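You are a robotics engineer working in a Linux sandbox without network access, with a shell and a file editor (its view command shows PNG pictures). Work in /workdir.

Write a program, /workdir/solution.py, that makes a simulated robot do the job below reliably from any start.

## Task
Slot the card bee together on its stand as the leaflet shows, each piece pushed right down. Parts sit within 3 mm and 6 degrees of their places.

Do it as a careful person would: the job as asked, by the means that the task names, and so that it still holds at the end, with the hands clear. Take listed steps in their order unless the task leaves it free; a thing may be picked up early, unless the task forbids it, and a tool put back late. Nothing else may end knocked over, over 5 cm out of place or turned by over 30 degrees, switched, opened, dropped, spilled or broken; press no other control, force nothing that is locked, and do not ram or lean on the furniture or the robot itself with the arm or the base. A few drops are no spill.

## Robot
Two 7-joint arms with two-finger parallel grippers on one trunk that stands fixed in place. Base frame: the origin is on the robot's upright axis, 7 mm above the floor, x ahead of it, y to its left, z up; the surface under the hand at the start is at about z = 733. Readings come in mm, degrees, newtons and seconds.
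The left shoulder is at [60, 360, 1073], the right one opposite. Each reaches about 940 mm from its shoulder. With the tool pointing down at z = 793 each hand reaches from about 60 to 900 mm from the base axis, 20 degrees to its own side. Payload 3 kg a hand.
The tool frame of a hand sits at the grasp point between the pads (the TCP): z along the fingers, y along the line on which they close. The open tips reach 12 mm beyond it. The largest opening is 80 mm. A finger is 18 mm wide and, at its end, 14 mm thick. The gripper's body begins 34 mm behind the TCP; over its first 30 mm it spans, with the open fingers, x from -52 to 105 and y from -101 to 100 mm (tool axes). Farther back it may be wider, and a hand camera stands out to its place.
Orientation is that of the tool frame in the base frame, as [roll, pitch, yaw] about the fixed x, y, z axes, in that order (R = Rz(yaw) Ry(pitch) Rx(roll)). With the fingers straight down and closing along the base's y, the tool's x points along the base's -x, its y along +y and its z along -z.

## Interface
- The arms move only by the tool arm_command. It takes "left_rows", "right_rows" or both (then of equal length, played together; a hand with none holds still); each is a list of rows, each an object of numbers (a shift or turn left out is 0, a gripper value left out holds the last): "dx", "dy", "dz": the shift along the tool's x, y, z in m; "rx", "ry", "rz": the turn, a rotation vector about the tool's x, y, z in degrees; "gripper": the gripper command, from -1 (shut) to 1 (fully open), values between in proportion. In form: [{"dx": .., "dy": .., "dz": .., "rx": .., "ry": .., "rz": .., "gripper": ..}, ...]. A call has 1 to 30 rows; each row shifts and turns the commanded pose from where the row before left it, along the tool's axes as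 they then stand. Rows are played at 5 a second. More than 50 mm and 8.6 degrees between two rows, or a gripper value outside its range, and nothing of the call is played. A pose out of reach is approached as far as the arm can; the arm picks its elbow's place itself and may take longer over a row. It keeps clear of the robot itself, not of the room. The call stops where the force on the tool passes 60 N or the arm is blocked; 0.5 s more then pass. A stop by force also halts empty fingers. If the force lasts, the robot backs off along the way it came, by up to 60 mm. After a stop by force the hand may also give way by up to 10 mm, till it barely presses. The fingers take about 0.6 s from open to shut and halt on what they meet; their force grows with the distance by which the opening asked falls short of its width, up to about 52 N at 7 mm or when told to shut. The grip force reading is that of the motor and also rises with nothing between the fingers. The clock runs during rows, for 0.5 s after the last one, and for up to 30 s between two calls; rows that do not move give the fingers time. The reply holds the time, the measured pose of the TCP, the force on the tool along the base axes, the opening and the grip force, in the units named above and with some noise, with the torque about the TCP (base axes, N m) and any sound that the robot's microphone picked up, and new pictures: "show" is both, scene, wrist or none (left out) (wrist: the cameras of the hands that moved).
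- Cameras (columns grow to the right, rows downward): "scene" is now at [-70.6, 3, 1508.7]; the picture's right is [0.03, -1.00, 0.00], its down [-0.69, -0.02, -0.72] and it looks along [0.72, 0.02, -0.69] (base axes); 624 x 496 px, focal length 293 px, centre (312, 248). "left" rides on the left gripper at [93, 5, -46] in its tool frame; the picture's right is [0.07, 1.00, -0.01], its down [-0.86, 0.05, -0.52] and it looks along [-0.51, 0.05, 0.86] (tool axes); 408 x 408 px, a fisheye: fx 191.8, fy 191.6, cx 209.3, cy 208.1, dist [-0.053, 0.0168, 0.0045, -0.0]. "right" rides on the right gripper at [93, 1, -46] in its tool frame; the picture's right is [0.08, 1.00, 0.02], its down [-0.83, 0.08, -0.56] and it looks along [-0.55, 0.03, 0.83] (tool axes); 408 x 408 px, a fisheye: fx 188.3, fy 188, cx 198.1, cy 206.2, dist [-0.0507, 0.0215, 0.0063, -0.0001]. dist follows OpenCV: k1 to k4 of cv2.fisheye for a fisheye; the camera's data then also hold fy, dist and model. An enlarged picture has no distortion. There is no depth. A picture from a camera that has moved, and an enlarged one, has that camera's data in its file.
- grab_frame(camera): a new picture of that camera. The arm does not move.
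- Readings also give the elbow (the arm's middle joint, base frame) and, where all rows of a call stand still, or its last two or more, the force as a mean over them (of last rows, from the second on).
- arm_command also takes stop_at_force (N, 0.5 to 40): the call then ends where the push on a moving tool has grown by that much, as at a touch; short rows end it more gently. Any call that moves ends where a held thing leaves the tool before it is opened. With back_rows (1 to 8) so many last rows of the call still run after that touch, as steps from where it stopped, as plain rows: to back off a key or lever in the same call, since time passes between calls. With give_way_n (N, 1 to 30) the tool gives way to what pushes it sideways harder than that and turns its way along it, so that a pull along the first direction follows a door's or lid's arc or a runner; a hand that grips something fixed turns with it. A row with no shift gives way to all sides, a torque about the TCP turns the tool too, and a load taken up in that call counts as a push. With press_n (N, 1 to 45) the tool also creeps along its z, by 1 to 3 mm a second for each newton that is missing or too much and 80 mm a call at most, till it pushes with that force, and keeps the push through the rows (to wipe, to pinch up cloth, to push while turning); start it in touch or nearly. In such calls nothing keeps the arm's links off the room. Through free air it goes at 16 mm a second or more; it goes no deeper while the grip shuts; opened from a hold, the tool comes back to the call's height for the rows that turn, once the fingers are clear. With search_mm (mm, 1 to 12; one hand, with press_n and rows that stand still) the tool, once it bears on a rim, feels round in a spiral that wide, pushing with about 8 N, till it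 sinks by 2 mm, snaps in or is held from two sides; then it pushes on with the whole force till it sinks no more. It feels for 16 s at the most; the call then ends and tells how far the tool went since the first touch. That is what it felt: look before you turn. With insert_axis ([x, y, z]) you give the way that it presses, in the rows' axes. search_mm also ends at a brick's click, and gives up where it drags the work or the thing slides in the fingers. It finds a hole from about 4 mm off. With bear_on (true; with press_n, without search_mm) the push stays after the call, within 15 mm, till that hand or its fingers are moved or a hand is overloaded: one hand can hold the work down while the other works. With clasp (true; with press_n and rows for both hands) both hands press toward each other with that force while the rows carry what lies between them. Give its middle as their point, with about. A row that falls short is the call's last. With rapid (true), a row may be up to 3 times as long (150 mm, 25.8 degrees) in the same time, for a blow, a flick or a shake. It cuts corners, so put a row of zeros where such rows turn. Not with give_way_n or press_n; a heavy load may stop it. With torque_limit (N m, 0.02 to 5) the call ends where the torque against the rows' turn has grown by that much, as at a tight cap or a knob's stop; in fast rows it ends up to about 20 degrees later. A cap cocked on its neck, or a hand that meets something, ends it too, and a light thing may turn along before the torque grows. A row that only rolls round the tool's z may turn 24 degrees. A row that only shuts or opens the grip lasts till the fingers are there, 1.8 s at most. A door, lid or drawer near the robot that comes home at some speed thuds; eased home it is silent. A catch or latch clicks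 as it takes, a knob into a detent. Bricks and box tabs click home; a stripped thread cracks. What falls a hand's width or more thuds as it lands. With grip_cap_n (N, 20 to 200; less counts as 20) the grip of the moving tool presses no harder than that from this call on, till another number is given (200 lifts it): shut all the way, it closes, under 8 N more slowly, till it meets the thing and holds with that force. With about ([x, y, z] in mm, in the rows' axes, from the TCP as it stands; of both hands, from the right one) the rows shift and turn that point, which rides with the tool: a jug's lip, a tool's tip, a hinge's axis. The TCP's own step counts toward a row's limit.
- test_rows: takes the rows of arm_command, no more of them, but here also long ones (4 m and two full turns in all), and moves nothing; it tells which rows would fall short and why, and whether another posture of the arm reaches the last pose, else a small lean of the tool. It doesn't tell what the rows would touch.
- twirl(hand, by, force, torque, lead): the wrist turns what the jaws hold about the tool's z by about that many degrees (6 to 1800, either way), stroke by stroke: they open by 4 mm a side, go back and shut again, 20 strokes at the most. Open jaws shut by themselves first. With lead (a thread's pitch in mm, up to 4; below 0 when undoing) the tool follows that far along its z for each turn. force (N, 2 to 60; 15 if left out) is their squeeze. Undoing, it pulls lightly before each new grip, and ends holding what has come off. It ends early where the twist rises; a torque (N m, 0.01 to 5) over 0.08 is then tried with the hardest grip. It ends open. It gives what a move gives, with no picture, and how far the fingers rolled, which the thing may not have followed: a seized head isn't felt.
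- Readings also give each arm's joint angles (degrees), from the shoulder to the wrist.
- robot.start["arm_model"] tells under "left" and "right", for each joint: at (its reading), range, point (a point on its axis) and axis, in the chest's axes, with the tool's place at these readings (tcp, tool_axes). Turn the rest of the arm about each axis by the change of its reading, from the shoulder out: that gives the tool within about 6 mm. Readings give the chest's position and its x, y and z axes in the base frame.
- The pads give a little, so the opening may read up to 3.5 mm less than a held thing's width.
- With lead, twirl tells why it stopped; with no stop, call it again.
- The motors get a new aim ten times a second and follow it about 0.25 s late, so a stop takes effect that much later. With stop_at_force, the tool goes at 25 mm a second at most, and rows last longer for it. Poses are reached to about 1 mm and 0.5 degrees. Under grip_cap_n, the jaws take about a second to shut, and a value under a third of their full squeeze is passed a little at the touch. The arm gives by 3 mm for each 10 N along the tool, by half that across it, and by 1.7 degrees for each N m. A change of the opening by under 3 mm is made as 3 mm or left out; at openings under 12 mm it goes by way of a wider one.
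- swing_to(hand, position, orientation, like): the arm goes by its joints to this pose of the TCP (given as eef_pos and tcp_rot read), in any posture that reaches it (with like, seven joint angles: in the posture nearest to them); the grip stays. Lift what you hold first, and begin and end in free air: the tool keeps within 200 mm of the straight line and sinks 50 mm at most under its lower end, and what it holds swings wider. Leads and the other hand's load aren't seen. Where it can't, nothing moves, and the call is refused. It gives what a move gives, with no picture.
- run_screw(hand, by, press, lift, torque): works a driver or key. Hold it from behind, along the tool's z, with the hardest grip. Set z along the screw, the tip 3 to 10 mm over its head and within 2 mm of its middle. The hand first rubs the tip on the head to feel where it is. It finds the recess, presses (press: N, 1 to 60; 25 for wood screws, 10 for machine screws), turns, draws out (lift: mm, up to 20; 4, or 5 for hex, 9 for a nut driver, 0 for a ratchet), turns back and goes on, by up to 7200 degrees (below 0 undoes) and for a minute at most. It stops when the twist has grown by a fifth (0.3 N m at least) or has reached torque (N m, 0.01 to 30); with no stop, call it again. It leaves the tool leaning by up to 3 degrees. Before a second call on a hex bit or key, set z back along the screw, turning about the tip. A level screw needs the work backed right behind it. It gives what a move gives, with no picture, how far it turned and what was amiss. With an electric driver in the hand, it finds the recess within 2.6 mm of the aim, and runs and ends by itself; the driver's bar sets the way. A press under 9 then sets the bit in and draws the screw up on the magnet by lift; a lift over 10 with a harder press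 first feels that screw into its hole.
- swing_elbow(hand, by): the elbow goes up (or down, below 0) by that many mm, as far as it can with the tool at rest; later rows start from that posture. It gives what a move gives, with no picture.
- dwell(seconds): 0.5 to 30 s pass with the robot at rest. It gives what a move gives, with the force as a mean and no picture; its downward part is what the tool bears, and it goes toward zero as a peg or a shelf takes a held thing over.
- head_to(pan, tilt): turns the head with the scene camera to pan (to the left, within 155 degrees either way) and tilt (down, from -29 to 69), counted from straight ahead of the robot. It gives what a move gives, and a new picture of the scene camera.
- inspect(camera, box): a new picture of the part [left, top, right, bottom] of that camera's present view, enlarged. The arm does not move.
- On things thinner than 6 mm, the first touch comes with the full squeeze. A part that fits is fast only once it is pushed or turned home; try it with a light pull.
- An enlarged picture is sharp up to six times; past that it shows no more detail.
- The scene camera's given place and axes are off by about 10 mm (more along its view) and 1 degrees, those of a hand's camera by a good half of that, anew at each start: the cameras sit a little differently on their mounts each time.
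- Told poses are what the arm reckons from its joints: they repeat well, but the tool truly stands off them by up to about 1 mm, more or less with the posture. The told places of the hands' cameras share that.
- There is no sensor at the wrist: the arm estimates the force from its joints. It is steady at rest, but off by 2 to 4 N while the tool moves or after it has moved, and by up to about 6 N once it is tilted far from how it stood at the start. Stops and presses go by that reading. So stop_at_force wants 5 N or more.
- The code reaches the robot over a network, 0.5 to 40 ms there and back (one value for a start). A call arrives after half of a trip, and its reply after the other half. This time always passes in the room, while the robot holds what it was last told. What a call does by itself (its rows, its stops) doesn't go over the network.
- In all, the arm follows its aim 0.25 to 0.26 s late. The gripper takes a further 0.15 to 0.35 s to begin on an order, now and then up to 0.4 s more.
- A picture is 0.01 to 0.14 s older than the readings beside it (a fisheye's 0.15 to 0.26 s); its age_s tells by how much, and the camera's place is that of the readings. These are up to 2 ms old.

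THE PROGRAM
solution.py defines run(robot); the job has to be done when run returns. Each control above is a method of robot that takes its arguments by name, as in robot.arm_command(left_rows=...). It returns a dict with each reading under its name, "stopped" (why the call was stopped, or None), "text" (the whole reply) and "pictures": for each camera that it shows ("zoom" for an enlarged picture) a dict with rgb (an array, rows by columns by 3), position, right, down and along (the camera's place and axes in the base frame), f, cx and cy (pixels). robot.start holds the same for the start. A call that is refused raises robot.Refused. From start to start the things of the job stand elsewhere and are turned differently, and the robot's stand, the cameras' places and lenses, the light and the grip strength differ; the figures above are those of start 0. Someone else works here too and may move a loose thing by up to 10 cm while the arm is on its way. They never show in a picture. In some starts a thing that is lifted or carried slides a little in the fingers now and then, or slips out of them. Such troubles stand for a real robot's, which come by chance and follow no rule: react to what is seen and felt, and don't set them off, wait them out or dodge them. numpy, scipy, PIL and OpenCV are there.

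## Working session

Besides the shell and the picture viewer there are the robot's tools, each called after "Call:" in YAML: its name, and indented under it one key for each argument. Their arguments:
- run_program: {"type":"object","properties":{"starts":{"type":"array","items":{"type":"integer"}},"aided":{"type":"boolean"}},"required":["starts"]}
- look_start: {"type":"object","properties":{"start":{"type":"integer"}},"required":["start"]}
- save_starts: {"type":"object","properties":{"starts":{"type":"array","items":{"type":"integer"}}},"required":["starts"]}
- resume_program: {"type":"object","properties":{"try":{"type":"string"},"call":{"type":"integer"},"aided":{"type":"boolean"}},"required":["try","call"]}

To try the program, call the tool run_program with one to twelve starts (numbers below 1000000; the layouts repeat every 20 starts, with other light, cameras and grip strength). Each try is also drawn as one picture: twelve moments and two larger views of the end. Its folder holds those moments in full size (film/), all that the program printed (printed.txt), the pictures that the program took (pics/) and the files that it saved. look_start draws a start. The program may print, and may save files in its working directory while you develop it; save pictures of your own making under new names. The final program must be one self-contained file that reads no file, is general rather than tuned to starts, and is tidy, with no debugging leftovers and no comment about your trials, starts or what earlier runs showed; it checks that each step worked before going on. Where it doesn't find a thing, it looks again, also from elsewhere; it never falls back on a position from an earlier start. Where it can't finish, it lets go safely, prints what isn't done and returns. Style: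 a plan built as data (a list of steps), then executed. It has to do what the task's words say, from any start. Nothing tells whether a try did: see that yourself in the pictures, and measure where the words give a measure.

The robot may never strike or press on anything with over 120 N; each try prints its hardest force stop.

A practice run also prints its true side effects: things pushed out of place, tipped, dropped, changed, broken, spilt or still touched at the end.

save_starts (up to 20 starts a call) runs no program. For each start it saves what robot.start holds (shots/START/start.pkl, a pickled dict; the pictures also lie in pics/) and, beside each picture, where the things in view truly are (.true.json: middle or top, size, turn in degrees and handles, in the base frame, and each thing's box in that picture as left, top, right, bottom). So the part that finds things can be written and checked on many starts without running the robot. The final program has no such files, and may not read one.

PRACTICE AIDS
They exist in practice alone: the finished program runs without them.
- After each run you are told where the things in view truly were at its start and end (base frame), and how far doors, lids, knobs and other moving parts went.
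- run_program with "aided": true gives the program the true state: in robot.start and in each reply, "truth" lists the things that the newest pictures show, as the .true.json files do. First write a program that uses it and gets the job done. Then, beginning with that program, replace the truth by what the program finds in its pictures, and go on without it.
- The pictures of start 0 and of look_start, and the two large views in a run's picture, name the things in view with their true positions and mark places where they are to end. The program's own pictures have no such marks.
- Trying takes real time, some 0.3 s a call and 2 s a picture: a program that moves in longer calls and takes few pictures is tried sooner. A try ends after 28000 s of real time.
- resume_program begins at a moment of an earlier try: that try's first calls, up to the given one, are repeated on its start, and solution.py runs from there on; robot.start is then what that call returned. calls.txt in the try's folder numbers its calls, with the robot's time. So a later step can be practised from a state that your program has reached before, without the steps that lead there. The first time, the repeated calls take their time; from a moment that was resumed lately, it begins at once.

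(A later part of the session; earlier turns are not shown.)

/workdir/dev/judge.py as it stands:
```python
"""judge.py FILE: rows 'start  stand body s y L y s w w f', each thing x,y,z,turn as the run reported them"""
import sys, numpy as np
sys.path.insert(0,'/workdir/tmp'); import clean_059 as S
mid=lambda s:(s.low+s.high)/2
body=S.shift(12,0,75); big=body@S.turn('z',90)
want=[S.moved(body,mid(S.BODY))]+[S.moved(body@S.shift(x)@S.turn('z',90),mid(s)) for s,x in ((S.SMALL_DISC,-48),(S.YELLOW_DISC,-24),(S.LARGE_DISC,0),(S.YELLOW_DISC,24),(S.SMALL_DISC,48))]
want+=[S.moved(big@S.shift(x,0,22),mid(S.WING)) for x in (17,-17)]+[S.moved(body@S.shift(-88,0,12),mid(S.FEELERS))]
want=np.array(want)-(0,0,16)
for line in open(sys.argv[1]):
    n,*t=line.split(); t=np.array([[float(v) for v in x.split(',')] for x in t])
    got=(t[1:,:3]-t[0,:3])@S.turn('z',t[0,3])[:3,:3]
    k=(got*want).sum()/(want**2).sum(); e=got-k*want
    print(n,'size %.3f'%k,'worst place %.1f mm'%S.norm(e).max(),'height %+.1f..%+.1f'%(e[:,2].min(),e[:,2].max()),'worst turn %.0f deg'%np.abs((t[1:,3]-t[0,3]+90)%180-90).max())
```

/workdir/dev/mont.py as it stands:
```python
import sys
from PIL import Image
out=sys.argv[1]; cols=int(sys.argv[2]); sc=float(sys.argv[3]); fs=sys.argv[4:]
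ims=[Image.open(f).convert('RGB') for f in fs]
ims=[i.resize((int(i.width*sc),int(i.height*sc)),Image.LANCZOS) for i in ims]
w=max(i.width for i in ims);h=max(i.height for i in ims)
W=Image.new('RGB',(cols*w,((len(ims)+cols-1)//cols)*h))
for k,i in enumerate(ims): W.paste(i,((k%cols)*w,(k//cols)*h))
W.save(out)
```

Call:
run_program:
  starts: [1210,1211,1212,1213,1214,1215,1216,1217,1218,1219]

```text
start 1210: the program ran to its end; ended at 1544 s after 984 calls; force stops 0; side effects: none; picture: runs/105_start1210/film.png
truly, at the start (base frame, mm): bee stand middle [709.0, -172.0, 746.0], turned -87.0 degrees; card bee body middle [801.0, 133.0, 780.0], turned -94.0 degrees; small black card disc middle [658.0, 204.0, 762.0], turned 96.0 degrees; yellow card disc middle [665.0, 127.0, 769.0], turned -83.0 degrees; large black card disc middle [668.0, 171.0, 772.0], turned 95.0 degrees; yellow card disc middle [676.0, 44.0, 769.0], turned 96.0 degrees; small black card disc middle [665.0, 91.0, 762.0], turned 114.0 degrees; card wing middle [750.0, 196.0, 777.0], turned -84.0 degrees; card wing middle [759.0, 117.0, 777.0], turned -84.0 degrees; card feeler piece middle [753.0, -4.0, 768.0], turned -84.0 degrees; bee parts rack middle [726.0, 113.0, 743.0], turned -84.0 degrees
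truly, at the end (base frame, mm): bee stand middle [565.0, -135.0, 746.0], turned -65.0 degrees; card bee body middle [564.0, -134.0, 786.0], turned -65.0 degrees; small black card disc middle [589.0, -186.0, 803.0], turned -65.0 degrees; yellow card disc middle [579.0, -165.0, 804.0], turned -65.0 degrees; large black card disc middle [569.0, -145.0, 804.0], turned 115.0 degrees; yellow card disc middle [560.0, -125.0, 804.0], turned 115.0 degrees; small black card disc middle [550.0, -104.0, 803.0], turned -65.0 degrees; card wing middle [584.0, -138.0, 848.0], turned -65.0 degrees; card wing middle [555.0, -151.0, 848.0], turned -65.0 degrees; card feeler piece middle [534.0, -70.0, 831.0], turned -67.0 degrees
front yellow disc: the left arm was stopped on its way
front small disc: the left arm was stopped on its way
rear small disc: the small black disc did not slide along

start 1211: the program ran to its end; ended at 592 s after 432 calls; force stops 0; side effects: none; picture: runs/105_start1211/film.png
truly, at the start (base frame, mm): bee stand middle [672.0, -213.0, 756.0], turned -95.0 degrees; card bee body middle [736.0, 70.0, 790.0], turned -99.0 degrees; small black card disc middle [597.0, 170.0, 772.0], turned 93.0 degrees; yellow card disc middle [586.0, 97.0, 778.0], turned 81.0 degrees; large black card disc middle [593.0, 140.0, 782.0], turned 81.0 degrees; yellow card disc middle [584.0, 19.0, 778.0], turned 83.0 degrees; small black card disc middle [578.0, 65.0, 772.0], turned 78.0 degrees; card wing middle [690.0, 150.0, 787.0], turned -99.0 degrees; card wing middle [677.0, 68.0, 787.0], turned -99.0 degrees; card feeler piece middle [637.0, -50.0, 778.0], turned 72.0 degrees; bee parts rack middle [644.0, 73.0, 752.0], turned -99.0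 degrees; bee leaflet middle [912.0, -143.0, 873.0], turned -94.0 degrees; crimper frame middle [835.0, -267.0, 1418.0], turned -91.0 degrees
truly, at the end (base frame, mm): bee stand middle [441.0, -232.0, 756.0], turned -64.0 degrees; card bee body middle [441.0, -231.0, 796.0], turned -64.0 degrees; small black card disc middle [426.0, -201.0, 815.0], turned -64.0 degrees; yellow card disc middle [436.0, -221.0, 815.0], turned 116.0 degrees; large black card disc middle [446.0, -242.0, 815.0], turned 113.0 degrees; yellow card disc middle [457.0, -263.0, 815.0], turned -64.0 degrees; small black card disc middle [466.0, -284.0, 815.0], turned 116.0 degrees; card wing middle [461.0, -236.0, 861.0], turned -67.0 degrees; card wing middle [431.0, -248.0, 861.0], turned -67.0 degrees; card feeler piece middle [409.0, -166.0, 843.0], turned 116.0 degrees

start 1212: the program ran to its end; ended at 1341 s after 876 calls; force stops 0; side effects: none; picture: runs/105_start1212/film.png
truly, at the start (base frame, mm): bee stand middle [690.0, -244.0, 758.0], turned -112.0 degrees; card bee body middle [796.0, 28.0, 796.0], turned -99.0 degrees; small black card disc middle [648.0, 140.0, 776.0], turned 77.0 degrees; yellow card disc middle [629.0, 49.0, 783.0], turned 80.0 degrees; large black card disc middle [647.0, 114.0, 786.0], turned 77.0 degrees; yellow card disc middle [618.0, -46.0, 783.0], turned 84.0 degrees; small black card disc middle [625.0, 11.0, 776.0], turned -99.0 degrees; card wing middle [745.0, 115.0, 792.0], turned -99.0 degrees; card wing middle [731.0, 26.0, 792.0], turned -99.0 degrees; card feeler piece middle [681.0, -82.0, 782.0], turned 89.0 degrees; bee parts rack middle [694.0, 32.0, 753.0], turned -99.0 degrees
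truly, at the end (base frame, mm): bee stand middle [502.0, -174.0, 758.0], turned -65.0 degrees; card bee body middle [502.0, -173.0, 802.0], turned -65.0 degrees; small black card disc middle [486.0, -139.0, 822.0], turned 115.0 degrees; yellow card disc middle [497.0, -163.0, 823.0], turned 115.0 degrees; large black card disc middle [508.0, -185.0, 823.0], turned 113.0 degrees; yellow card disc middle [518.0, -209.0, 823.0], turned 115.0 degrees; small black card disc middle [529.0, -232.0, 822.0], turned -65.0 degrees; card wing middle [524.0, -178.0, 873.0], turned -65.0 degrees; card wing middle [491.0, -193.0, 873.0], turned -65.0 degrees; card feeler piece middle [468.0, -101.0, 853.0], turned 112.0 degrees
large disc onto the middle: the left arm was stopped on its way
large disc onto the middle: the left arm was stopped on its way

start 1213: the program ran to its end; ended at 600 s after 438 calls; force stops 0; side effects: none; picture: runs/105_start1213/film.png
truly, at the start (base frame, mm): bee stand middle [629.0, -161.0, 747.0], turned -76.0 degrees; card bee body middle [686.0, 142.0, 781.0], turned -78.0 degrees; small black card disc middle [528.0, 176.0, 763.0], turned 110.0 degrees; yellow card disc middle [549.0, 105.0, 769.0], turned 119.0 degrees; large black card disc middle [542.0, 136.0, 773.0], turned 110.0 degrees; yellow card disc middle [585.0, 4.0, 769.0], turned 103.0 degrees; small black card disc middle [565.0, 66.0, 763.0], turned 110.0 degrees; card wing middle [620.0, 189.0, 778.0], turned -70.0 degrees; card wing middle [647.0, 114.0, 778.0], turned -70.0 degrees; card feeler piece middle [656.0, 13.0, 769.0], turned 112.0 degrees; bee parts rack middle [616.0, 103.0, 743.0], turned -70.0 degrees; bee leaflet middle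 [896.0, -116.0, 865.0], turned -93.0 degrees; crimper frame middle [840.0, -218.0, 1413.0], turned -88.0 degrees
truly, at the end (base frame, mm): bee stand middle [452.0, -222.0, 747.0], turned -65.0 degrees; card bee body middle [451.0, -221.0, 786.0], turned -65.0 degrees; small black card disc middle [437.0, -191.0, 804.0], turned -65.0 degrees; yellow card disc middle [447.0, -211.0, 805.0], turned -65.0 degrees; large black card disc middle [456.0, -232.0, 805.0], turned -65.0 degrees; yellow card disc middle [466.0, -252.0, 805.0], turned -66.0 degrees; small black card disc middle [475.0, -272.0, 804.0], turned -65.0 degrees; card wing middle [442.0, -238.0, 849.0], turned -65.0 degrees; card wing middle [471.0, -225.0, 849.0], turned -65.0 degrees; card feeler piece middle [422.0, -157.0, 832.0], turned -64.0 degrees

start 1214: the program ran to its end; ended at 754 s after 497 calls; force stops 0; side effects: none; picture: runs/105_start1214/film.png
truly, at the start (base frame, mm): bee stand middle [738.0, -195.0, 761.0], turned -53.0 degrees; card bee body middle [796.0, 79.0, 796.0], turned -90.0 degrees; small black card disc middle [646.0, 152.0, 778.0], turned 96.0 degrees; yellow card disc middle [655.0, 66.0, 784.0], turned 96.0 degrees; large black card disc middle [650.0, 109.0, 787.0], turned 96.0 degrees; yellow card disc middle [663.0, -20.0, 784.0], turned 96.0 degrees; small black card disc middle [649.0, 34.0, 778.0], turned 89.0 degrees; card wing middle [741.0, 142.0, 793.0], turned -84.0 degrees; card wing middle [749.0, 61.0, 793.0], turned -84.0 degrees; card feeler piece middle [736.0, -64.0, 783.0], turned 82.0 degrees; bee parts rack middle [715.0, 58.0, 757.0], turned -84.0 degrees
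truly, at the end (base frame, mm): bee stand middle [563.0, -121.0, 761.0], turned -65.0 degrees; card bee body middle [562.0, -120.0, 802.0], turned -65.0 degrees; small black card disc middle [548.0, -90.0, 820.0], turned -65.0 degrees; yellow card disc middle [557.0, -111.0, 820.0], turned 115.0 degrees; large black card disc middle [567.0, -132.0, 820.0], turned 116.0 degrees; yellow card disc middle [577.0, -153.0, 820.0], turned 115.0 degrees; small black card disc middle [587.0, -173.0, 820.0], turned -65.0 degrees; card wing middle [582.0, -125.0, 866.0], turned -64.0 degrees; card wing middle [553.0, -139.0, 866.0], turned -65.0 degrees; card feeler piece middle [531.0, -55.0, 848.0], turned 114.0 degrees

start 1215: the program ran to its end; ended at 793 s after 528 calls; force stops 0; side effects: none; picture: runs/105_start1215/film.png
truly, at the start (base frame, mm): bee stand middle [677.0, -206.0, 752.0], turned -94.0 degrees; card bee body middle [778.0, 146.0, 787.0], turned -73.0 degrees; small black card disc middle [594.0, 183.0, 769.0], turned 108.0 degrees; yellow card disc middle [621.0, 111.0, 775.0], turned 111.0 degrees; large black card disc middle [608.0, 140.0, 779.0], turned 108.0 degrees; yellow card disc middle [650.0, 14.0, 775.0], turned 108.0 degrees; small black card disc middle [636.0, 56.0, 769.0], turned 108.0 degrees; card wing middle [691.0, 194.0, 784.0], turned -72.0 degrees; card wing middle [718.0, 114.0, 784.0], turned -72.0 degrees; card feeler piece middle [744.0, -1.0, 775.0], turned 107.0 degrees; bee parts rack middle [685.0, 103.0, 748.0], turned -72.0 degrees
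truly, at the end (base frame, mm): bee stand middle [563.0, -123.0, 752.0], turned -65.0 degrees; card bee body middle [563.0, -122.0, 793.0], turned -65.0 degrees; small black card disc middle [548.0, -91.0, 812.0], turned 115.0 degrees; yellow card disc middle [558.0, -113.0, 813.0], turned 115.0 degrees; large black card disc middle [568.0, -134.0, 813.0], turned 114.0 degrees; yellow card disc middle [578.0, -156.0, 813.0], turned 115.0 degrees; small black card disc middle [588.0, -177.0, 812.0], turned 115.0 degrees; card wing middle [583.0, -127.0, 860.0], turned -67.0 degrees; card wing middle [553.0, -140.0, 860.0], turned -65.0 degrees; card feeler piece middle [531.0, -55.0, 841.0], turned -65.0 degrees

start 1216: the program ran to its end; ended at 564 s after 430 calls; force stops 0; side effects: none; picture: runs/105_start1216/film.png
truly, at the start (base frame, mm): bee stand middle [676.0, -115.0, 746.0], turned -70.0 degrees; card bee body middle [744.0, 213.0, 782.0], turned -78.0 degrees; small black card disc middle [580.0, 285.0, 763.0], turned 97.0 degrees; yellow card disc middle [591.0, 186.0, 770.0], turned -78.0 degrees; large black card disc middle [575.0, 238.0, 773.0], turned 97.0 degrees; yellow card disc middle [604.0, 89.0, 770.0], turned 102.0 degrees; small black card disc middle [608.0, 132.0, 763.0], turned 95.0 degrees; card wing middle [671.0, 273.0, 779.0], turned -78.0 degrees; card wing middle [688.0, 191.0, 779.0], turned -78.0 degrees; card feeler piece middle [681.0, 61.0, 769.0], turned 110.0 degrees; bee parts rack middle [654.0, 184.0, 743.0], turned -78.0 degrees; bee leaflet middle [924.0, 4.0, 863.0], turned -82.0 degrees
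truly, at the end (base frame, mm): bee stand middle [513.0, -174.0, 746.0], turned -65.0 degrees; card bee body middle [513.0, -173.0, 788.0], turned -65.0 degrees; small black card disc middle [498.0, -142.0, 807.0], turned 115.0 degrees; yellow card disc middle [508.0, -163.0, 807.0], turned -65.0 degrees; large black card disc middle [518.0, -185.0, 807.0], turned 115.0 degrees; yellow card disc middle [528.0, -206.0, 807.0], turned 115.0 degrees; small black card disc middle [538.0, -227.0, 807.0], turned 115.0 degrees; card wing middle [533.0, -177.0, 854.0], turned -65.0 degrees; card wing middle [503.0, -192.0, 854.0], turned -65.0 degrees; card feeler piece middle [482.0, -106.0, 835.0], turned -64.0 degrees

start 1217: the program ran to its end; ended at 566 s after 422 calls; force stops 0; side effects: none; picture: runs/105_start1217/film.png
truly, at the start (base frame, mm): bee stand middle [597.0, -189.0, 748.0], turned -112.0 degrees; card bee body middle [771.0, 78.0, 785.0], turned -100.0 degrees; small black card disc middle [624.0, 206.0, 766.0], turned -104.0 degrees; yellow card disc middle [602.0, 116.0, 773.0], turned 76.0 degrees; large black card disc middle [613.0, 161.0, 776.0], turned 76.0 degrees; yellow card disc middle [579.0, 25.0, 773.0], turned 76.0 degrees; small black card disc middle [590.0, 70.0, 766.0], turned 76.0 degrees; card wing middle [717.0, 162.0, 782.0], turned -104.0 degrees; card wing middle [695.0, 77.0, 782.0], turned -104.0 degrees; card feeler piece middle [641.0, -36.0, 772.0], turned 76.0 degrees; bee leaflet middle [892.0, -199.0, 864.0], turned -98.0 degrees; crimper frame middle [814.0, -268.0, 1410.0], turned -96.0 degrees; bee parts rack middle [660.0, 85.0, 744.0], turned -104.0 degrees; top plate middle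 [754.0, -458.0, 1375.0], turned -96.0 degrees
truly, at the end (base frame, mm): bee stand middle [432.0, -233.0, 748.0], turned -65.0 degrees; card bee body middle [432.0, -232.0, 792.0], turned -66.0 degrees; small black card disc middle [417.0, -200.0, 811.0], turned 114.0 degrees; yellow card disc middle [427.0, -222.0, 812.0], turned 115.0 degrees; large black card disc middle [437.0, -245.0, 812.0], turned 115.0 degrees; yellow card disc middle [448.0, -267.0, 812.0], turned 114.0 degrees; small black card disc middle [458.0, -290.0, 811.0], turned 114.0 degrees; card wing middle [452.0, -238.0, 861.0], turned -65.0 degrees; card wing middle [421.0, -251.0, 861.0], turned -66.0 degrees; card feeler piece middle [400.0, -162.0, 842.0], turned 114.0 degrees; thumb nut middle [734.0, -626.0, 1368.0], turned -96.0 degrees; thumb nut middle [739.0, -577.0, 1368.0], turned -96.0 degrees

start 1218: the program ran to its end; ended at 589 s after 439 calls; force stops 0; side effects: none; picture: runs/105_start1218/film.png
truly, at the start (base frame, mm): bee stand middle [645.0, -124.0, 755.0], turned -62.0 degrees; card bee body middle [691.0, 213.0, 791.0], turned -73.0 degrees; small black card disc middle [517.0, 242.0, 772.0], turned 89.0 degrees; yellow card disc middle [540.0, 171.0, 779.0], turned -73.0 degrees; large black card disc middle [527.0, 214.0, 783.0], turned 107.0 degrees; yellow card disc middle [573.0, 76.0, 779.0], turned 111.0 degrees; small black card disc middle [553.0, 128.0, 772.0], turned -73.0 degrees; card wing middle [612.0, 266.0, 788.0], turned -73.0 degrees; card wing middle [637.0, 185.0, 788.0], turned -73.0 degrees; card feeler piece middle [642.0, 75.0, 778.0], turned 122.0 degrees; bee parts rack middle [603.0, 175.0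, 751.0], turned -73.0 degrees; bee leaflet middle [921.0, -11.0, 872.0], turned -87.0 degrees
truly, at the end (base frame, mm): bee stand middle [503.0, -180.0, 755.0], turned -64.0 degrees; card bee body middle [502.0, -179.0, 797.0], turned -64.0 degrees; small black card disc middle [487.0, -147.0, 816.0], turned 114.0 degrees; yellow card disc middle [497.0, -169.0, 817.0], turned 116.0 degrees; large black card disc middle [508.0, -190.0, 817.0], turned 116.0 degrees; yellow card disc middle [519.0, -212.0, 817.0], turned -64.0 degrees; small black card disc middle [529.0, -233.0, 816.0], turned -64.0 degrees; card wing middle [523.0, -183.0, 864.0], turned -65.0 degrees; card wing middle [493.0, -197.0, 864.0], turned -65.0 degrees; card feeler piece middle [470.0, -111.0, 845.0], turned -63.0 degrees

start 1219: the program ran to its end; ended at 1600 s after 958 calls; force stops 0; side effects: none; picture: runs/105_start1219/film.png
truly, at the start (base frame, mm): bee stand middle [722.0, -170.0, 755.0], turned -117.0 degrees; card bee body middle [790.0, 119.0, 792.0], turned -92.0 degrees; small black card disc middle [636.0, 220.0, 772.0], turned 88.0 degrees; yellow card disc middle [632.0, 129.0, 779.0], turned 88.0 degrees; large black card disc middle [636.0, 184.0, 783.0], turned 85.0 degrees; yellow card disc middle [628.0, 39.0, 779.0], turned 88.0 degrees; small black card disc middle [630.0, 84.0, 772.0], turned 88.0 degrees; card wing middle [733.0, 196.0, 789.0], turned -92.0 degrees; card wing middle [729.0, 110.0, 789.0], turned -92.0 degrees; card feeler piece middle [699.0, -8.0, 778.0], turned 90.0 degrees; bee parts rack middle [694.0, 112.0, 751.0], turned -92.0 degrees
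truly, at the end (base frame, mm): bee stand middle [560.0, -120.0, 755.0], turned -65.0 degrees; card bee body middle [560.0, -119.0, 798.0], turned -65.0 degrees; small black card disc middle [545.0, -87.0, 817.0], turned 115.0 degrees; yellow card disc middle [555.0, -109.0, 817.0], turned 115.0 degrees; large black card disc middle [565.0, -131.0, 817.0], turned 116.0 degrees; yellow card disc middle [576.0, -153.0, 817.0], turned 115.0 degrees; small black card disc middle [586.0, -174.0, 817.0], turned 115.0 degrees; card wing middle [581.0, -123.0, 865.0], turned -63.0 degrees; card wing middle [550.0, -139.0, 865.0], turned 116.0 degrees; card feeler piece middle [527.0, -51.0, 846.0], turned 115.0 degrees
near wing: the left arm was stopped on its way
```

```bash
cd /workdir && cmp solution.py tmp/clean_105.py && echo same && cat > tmp/j105.txt <<'EOF'
1210 565,-135,746,-65 564,-134,786,-65 550,-104,803,-65 560,-125,804,115 569,-145,804,115 579,-165,804,-65 589,-186,803,-65 584,-138,848,-65 555,-151,848,-65 534,-70,831,-67
1211 441,-232,756,-64 441,-231,796,-64 426,-201,815,-64 436,-221,815,116 446,-242,815,113 457,-263,815,-64 466,-284,815,116 461,-236,861,-67 431,-248,861,-67 409,-166,843,116
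1212 502,-174,758,-65 502,-173,802,-65 486,-139,822,115 497,-163,823,115 508,-185,823,113 518,-209,823,115 529,-232,822,-65 524,-178,873,-65 491,-193,873,-65 468,-101,853,112
1213 452,-222,747,-65 451,-221,786,-65 437,-191,804,-65 447,-211,805,-65 456,-232,805,-65 466,-252,805,-66 475,-272,804,-65 471,-225,849,-65 442,-238,849,-65 422,-157,832,-64
1214 563,-121,761,-65 562,-120,802,-65 548,-90,820,-65 557,-111,820,115 567,-132,820,116 577,-153,820,115 587,-173,820,-65 582,-125,866,-64 553,-139,866,-65 531,-55,848,114
1215 563,-123,752,-65 563,-122,793,-65 548,-91,812,115 558,-113,813,115 568,-134,813,114 578,-156,813,115 588,-177,812,115 583,-127,860,-67 553,-140,860,-65 531,-55,841,-65
1216 513,-174,746,-65 513,-173,788,-65 498,-142,807,115 508,-163,807,-65 518,-185,807,115 528,-206,807,115 538,-227,807,115 533,-177,854,-65 503,-192,854,-65 482,-106,835,-64
1217 432,-233,748,-65 432,-232,792,-66 417,-200,811,114 427,-222,812,115 437,-245,812,115 448,-267,812,114 458,-290,811,114 452,-238,861,-65 421,-251,861,-66 400,-162,842,114
1218 503,-180,755,-64 502,-179,797,-64 487,-147,816,114 497,-169,817,116 508,-190,817,116 519,-212,817,-64 529,-233,816,-64 523,-183,864,-65 493,-197,864,-65 470,-111,845,-63
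1219 560,-120,755,-65 560,-119,798,-65 545,-87,817,115 555,-109,817,115 565,-131,817,116 576,-153,817,115 586,-174,817,115 581,-123,865,-63 550,-139,865,116 527,-51,846,115
EOF
python dev/judge.py tmp/j105.txt; python dev/mont.py tmp/m.png 4 0.62 runs/105_start12*/film/11_*; wc -l solution.py; ls runs/105_start1210
```

```text
same
1210 size 0.940 worst place 1.1 mm height -0.4..+0.5 worst turn 2 deg
1211 size 0.963 worst place 1.6 mm height -0.5..+0.4 worst turn 3 deg
1212 size 1.056 worst place 1.4 mm height -0.4..+0.1 worst turn 3 deg
1213 size 0.938 worst place 1.2 mm height -0.4..+0.6 worst turn 1 deg
1214 size 0.964 worst place 1.2 mm height -0.4..+0.5 worst turn 1 deg
1215 size 0.989 worst place 1.3 mm height -0.6..+0.3 worst turn 2 deg
1216 size 0.991 worst place 1.3 mm height -0.1..+0.7 worst turn 1 deg
1217 size 1.037 worst place 1.7 mm height -0.1..+0.7 worst turn 1 deg
1218 size 1.001 worst place 1.3 mm height -0.1..+0.5 worst turn 2 deg
1219 size 1.010 worst place 1.4 mm height -0.3..+0.6 worst turn 2 deg
2478 solution.py
calls.txt
film
film.png
pics
printed.txt
solution.py
```

```bash
cd /workdir && cat dev/judge.py
```

```text
"""judge.py FILE: rows 'start  stand body s y L y s w w f', each thing x,y,z,turn as the run reported them"""
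import sys, numpy as np
sys.path.insert(0,'/workdir/tmp'); import clean_059 as S
mid=lambda s:(s.low+s.high)/2
body=S.shift(12,0,75); big=body@S.turn('z',90)
want=[S.moved(body,mid(S.BODY))]+[S.moved(body@S.shift(x)@S.turn('z',90),mid(s)) for s,x in ((S.SMALL_DISC,-48),(S.YELLOW_DISC,-24),(S.LARGE_DISC,0),(S.YELLOW_DISC,24),(S.SMALL_DISC,48))]
want+=[S.moved(big@S.shift(x,0,22),mid(S.WING)) for x in (17,-17)]+[S.moved(body@S.shift(-88,0,12),mid(S.FEELERS))]
want=np.array(want)-(0,0,16)
for line in open(sys.argv[1]):
    n,*t=line.split(); t=np.array([[float(v) for v in x.split(',')] for x in t])
    got=(t[1:,:3]-t[0,:3])@S.turn('z',t[0,3])[:3,:3]
    k=(got*want).sum()/(want**2).sum(); e=got-k*want
    print(n,'size %.3f'%k,'worst place %.1f mm'%S.norm(e).max(),'height %+.1f..%+.1f'%(e[:,2].min(),e[:,2].max()),'worst turn %.0f deg'%np.abs((t[1:,3]-t[0,3]+90)%180-90).max())
```

View /workdir/tmp/m.png

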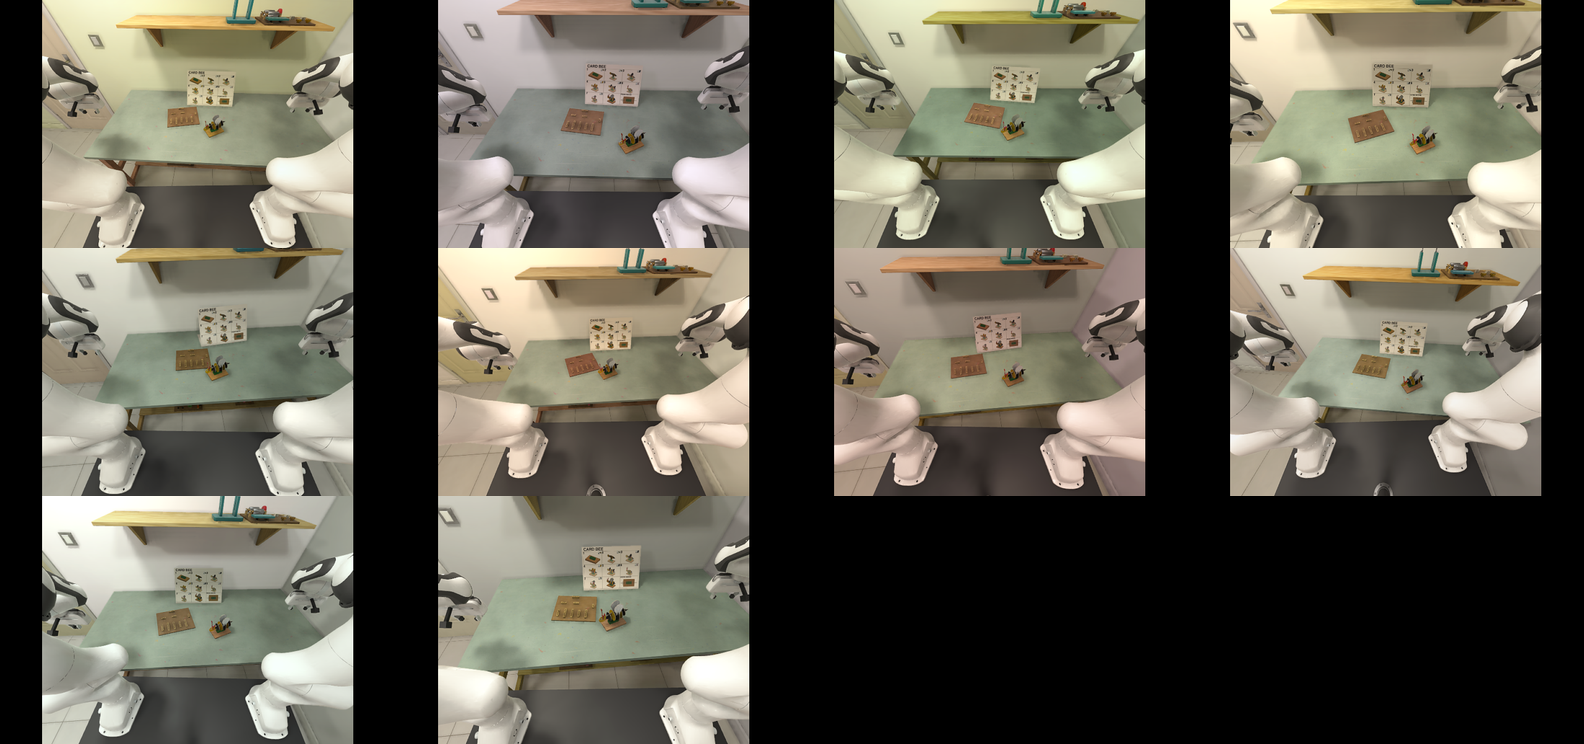

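```bash
cd /workdir && for d in runs/105_start12*; do echo "== $d"; cat $d/printed.txt | head -20; done; grep -n -i -E "open\(|imwrite|pickle|truth|start [0-9]|trial|earlier run" solution.py | head; sed -n 1,60p solution.py
```

```text
== runs/105_start1210
front yellow disc: the left arm was stopped on its way
front small disc: the left arm was stopped on its way
rear small disc: the small black disc did not slide along
== runs/105_start1211
== runs/105_start1212
large disc onto the middle: the left arm was stopped on its way
large disc onto the middle: the left arm was stopped on its way
== runs/105_start1213
== runs/105_start1214
== runs/105_start1215
== runs/105_start1216
== runs/105_start1217
== runs/105_start1218
== runs/105_start1219
near wing: the left arm was stopped on its way
"""Slots the card bee together on its stand, in the order of the leaflet.

The left arm builds. The right one sets out the stand, lends its camera as a second eye, and holds
the rack down where a piece is wedged on it. If the rack is slid to make room, it is slid back.
Every thing is found by fitting a model of its outline to the pictures. Cards are only ever held
by their faces: one that has fallen flat is slid over the table's edge and taken from there.

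Lengths are in mm and angles in degrees; a pose is a 4 x 4 matrix. The job is the list PLAN at
the end of this file.
"""
import contextlib
import itertools
from collections import Counter, namedtuple

import cv2
import numpy as np
from scipy.linalg import expm, logm
from scipy.ndimage import gaussian_filter
from scipy.sparse.csgraph import dijkstra
from scipy.spatial.transform import Rotation


class Trouble(Exception):
    """A step did not work out."""


# ---------------------------------------------------------------------------- poses

UP = np.array([0.0, 0.0, 1.0])


def shift(x=0.0, y=0.0, z=0.0):
    pose = np.eye(4)
    pose[:3, 3] = x, y, z
    return pose


def turn(axis, degrees):
    pose = np.eye(4)
    pose[:3, :3] = Rotation.from_euler(axis, degrees, degrees=True).as_matrix()
    return pose


def turn_onto(start, end):
    """The least turn that takes one direction to another."""
    pose = np.eye(4)
    pose[:3, :3] = Rotation.align_vectors([end], [start])[0].as_matrix()
    return pose


def about(point, rotation):
    return shift(*point) @ rotation @ shift(*-point)


def poses_from(steps):
    """The pose for each row of three shifts and a rotation vector."""
    steps = np.asarray(steps, float)
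    poses = np.zeros(steps.shape[:-1] + (4, 4))
    poses[..., :3, :3] = Rotation.from_rotvec(steps[..., 3:], degrees=True).as_matrix()
    poses[..., :3, 3] = steps[..., :3]
```

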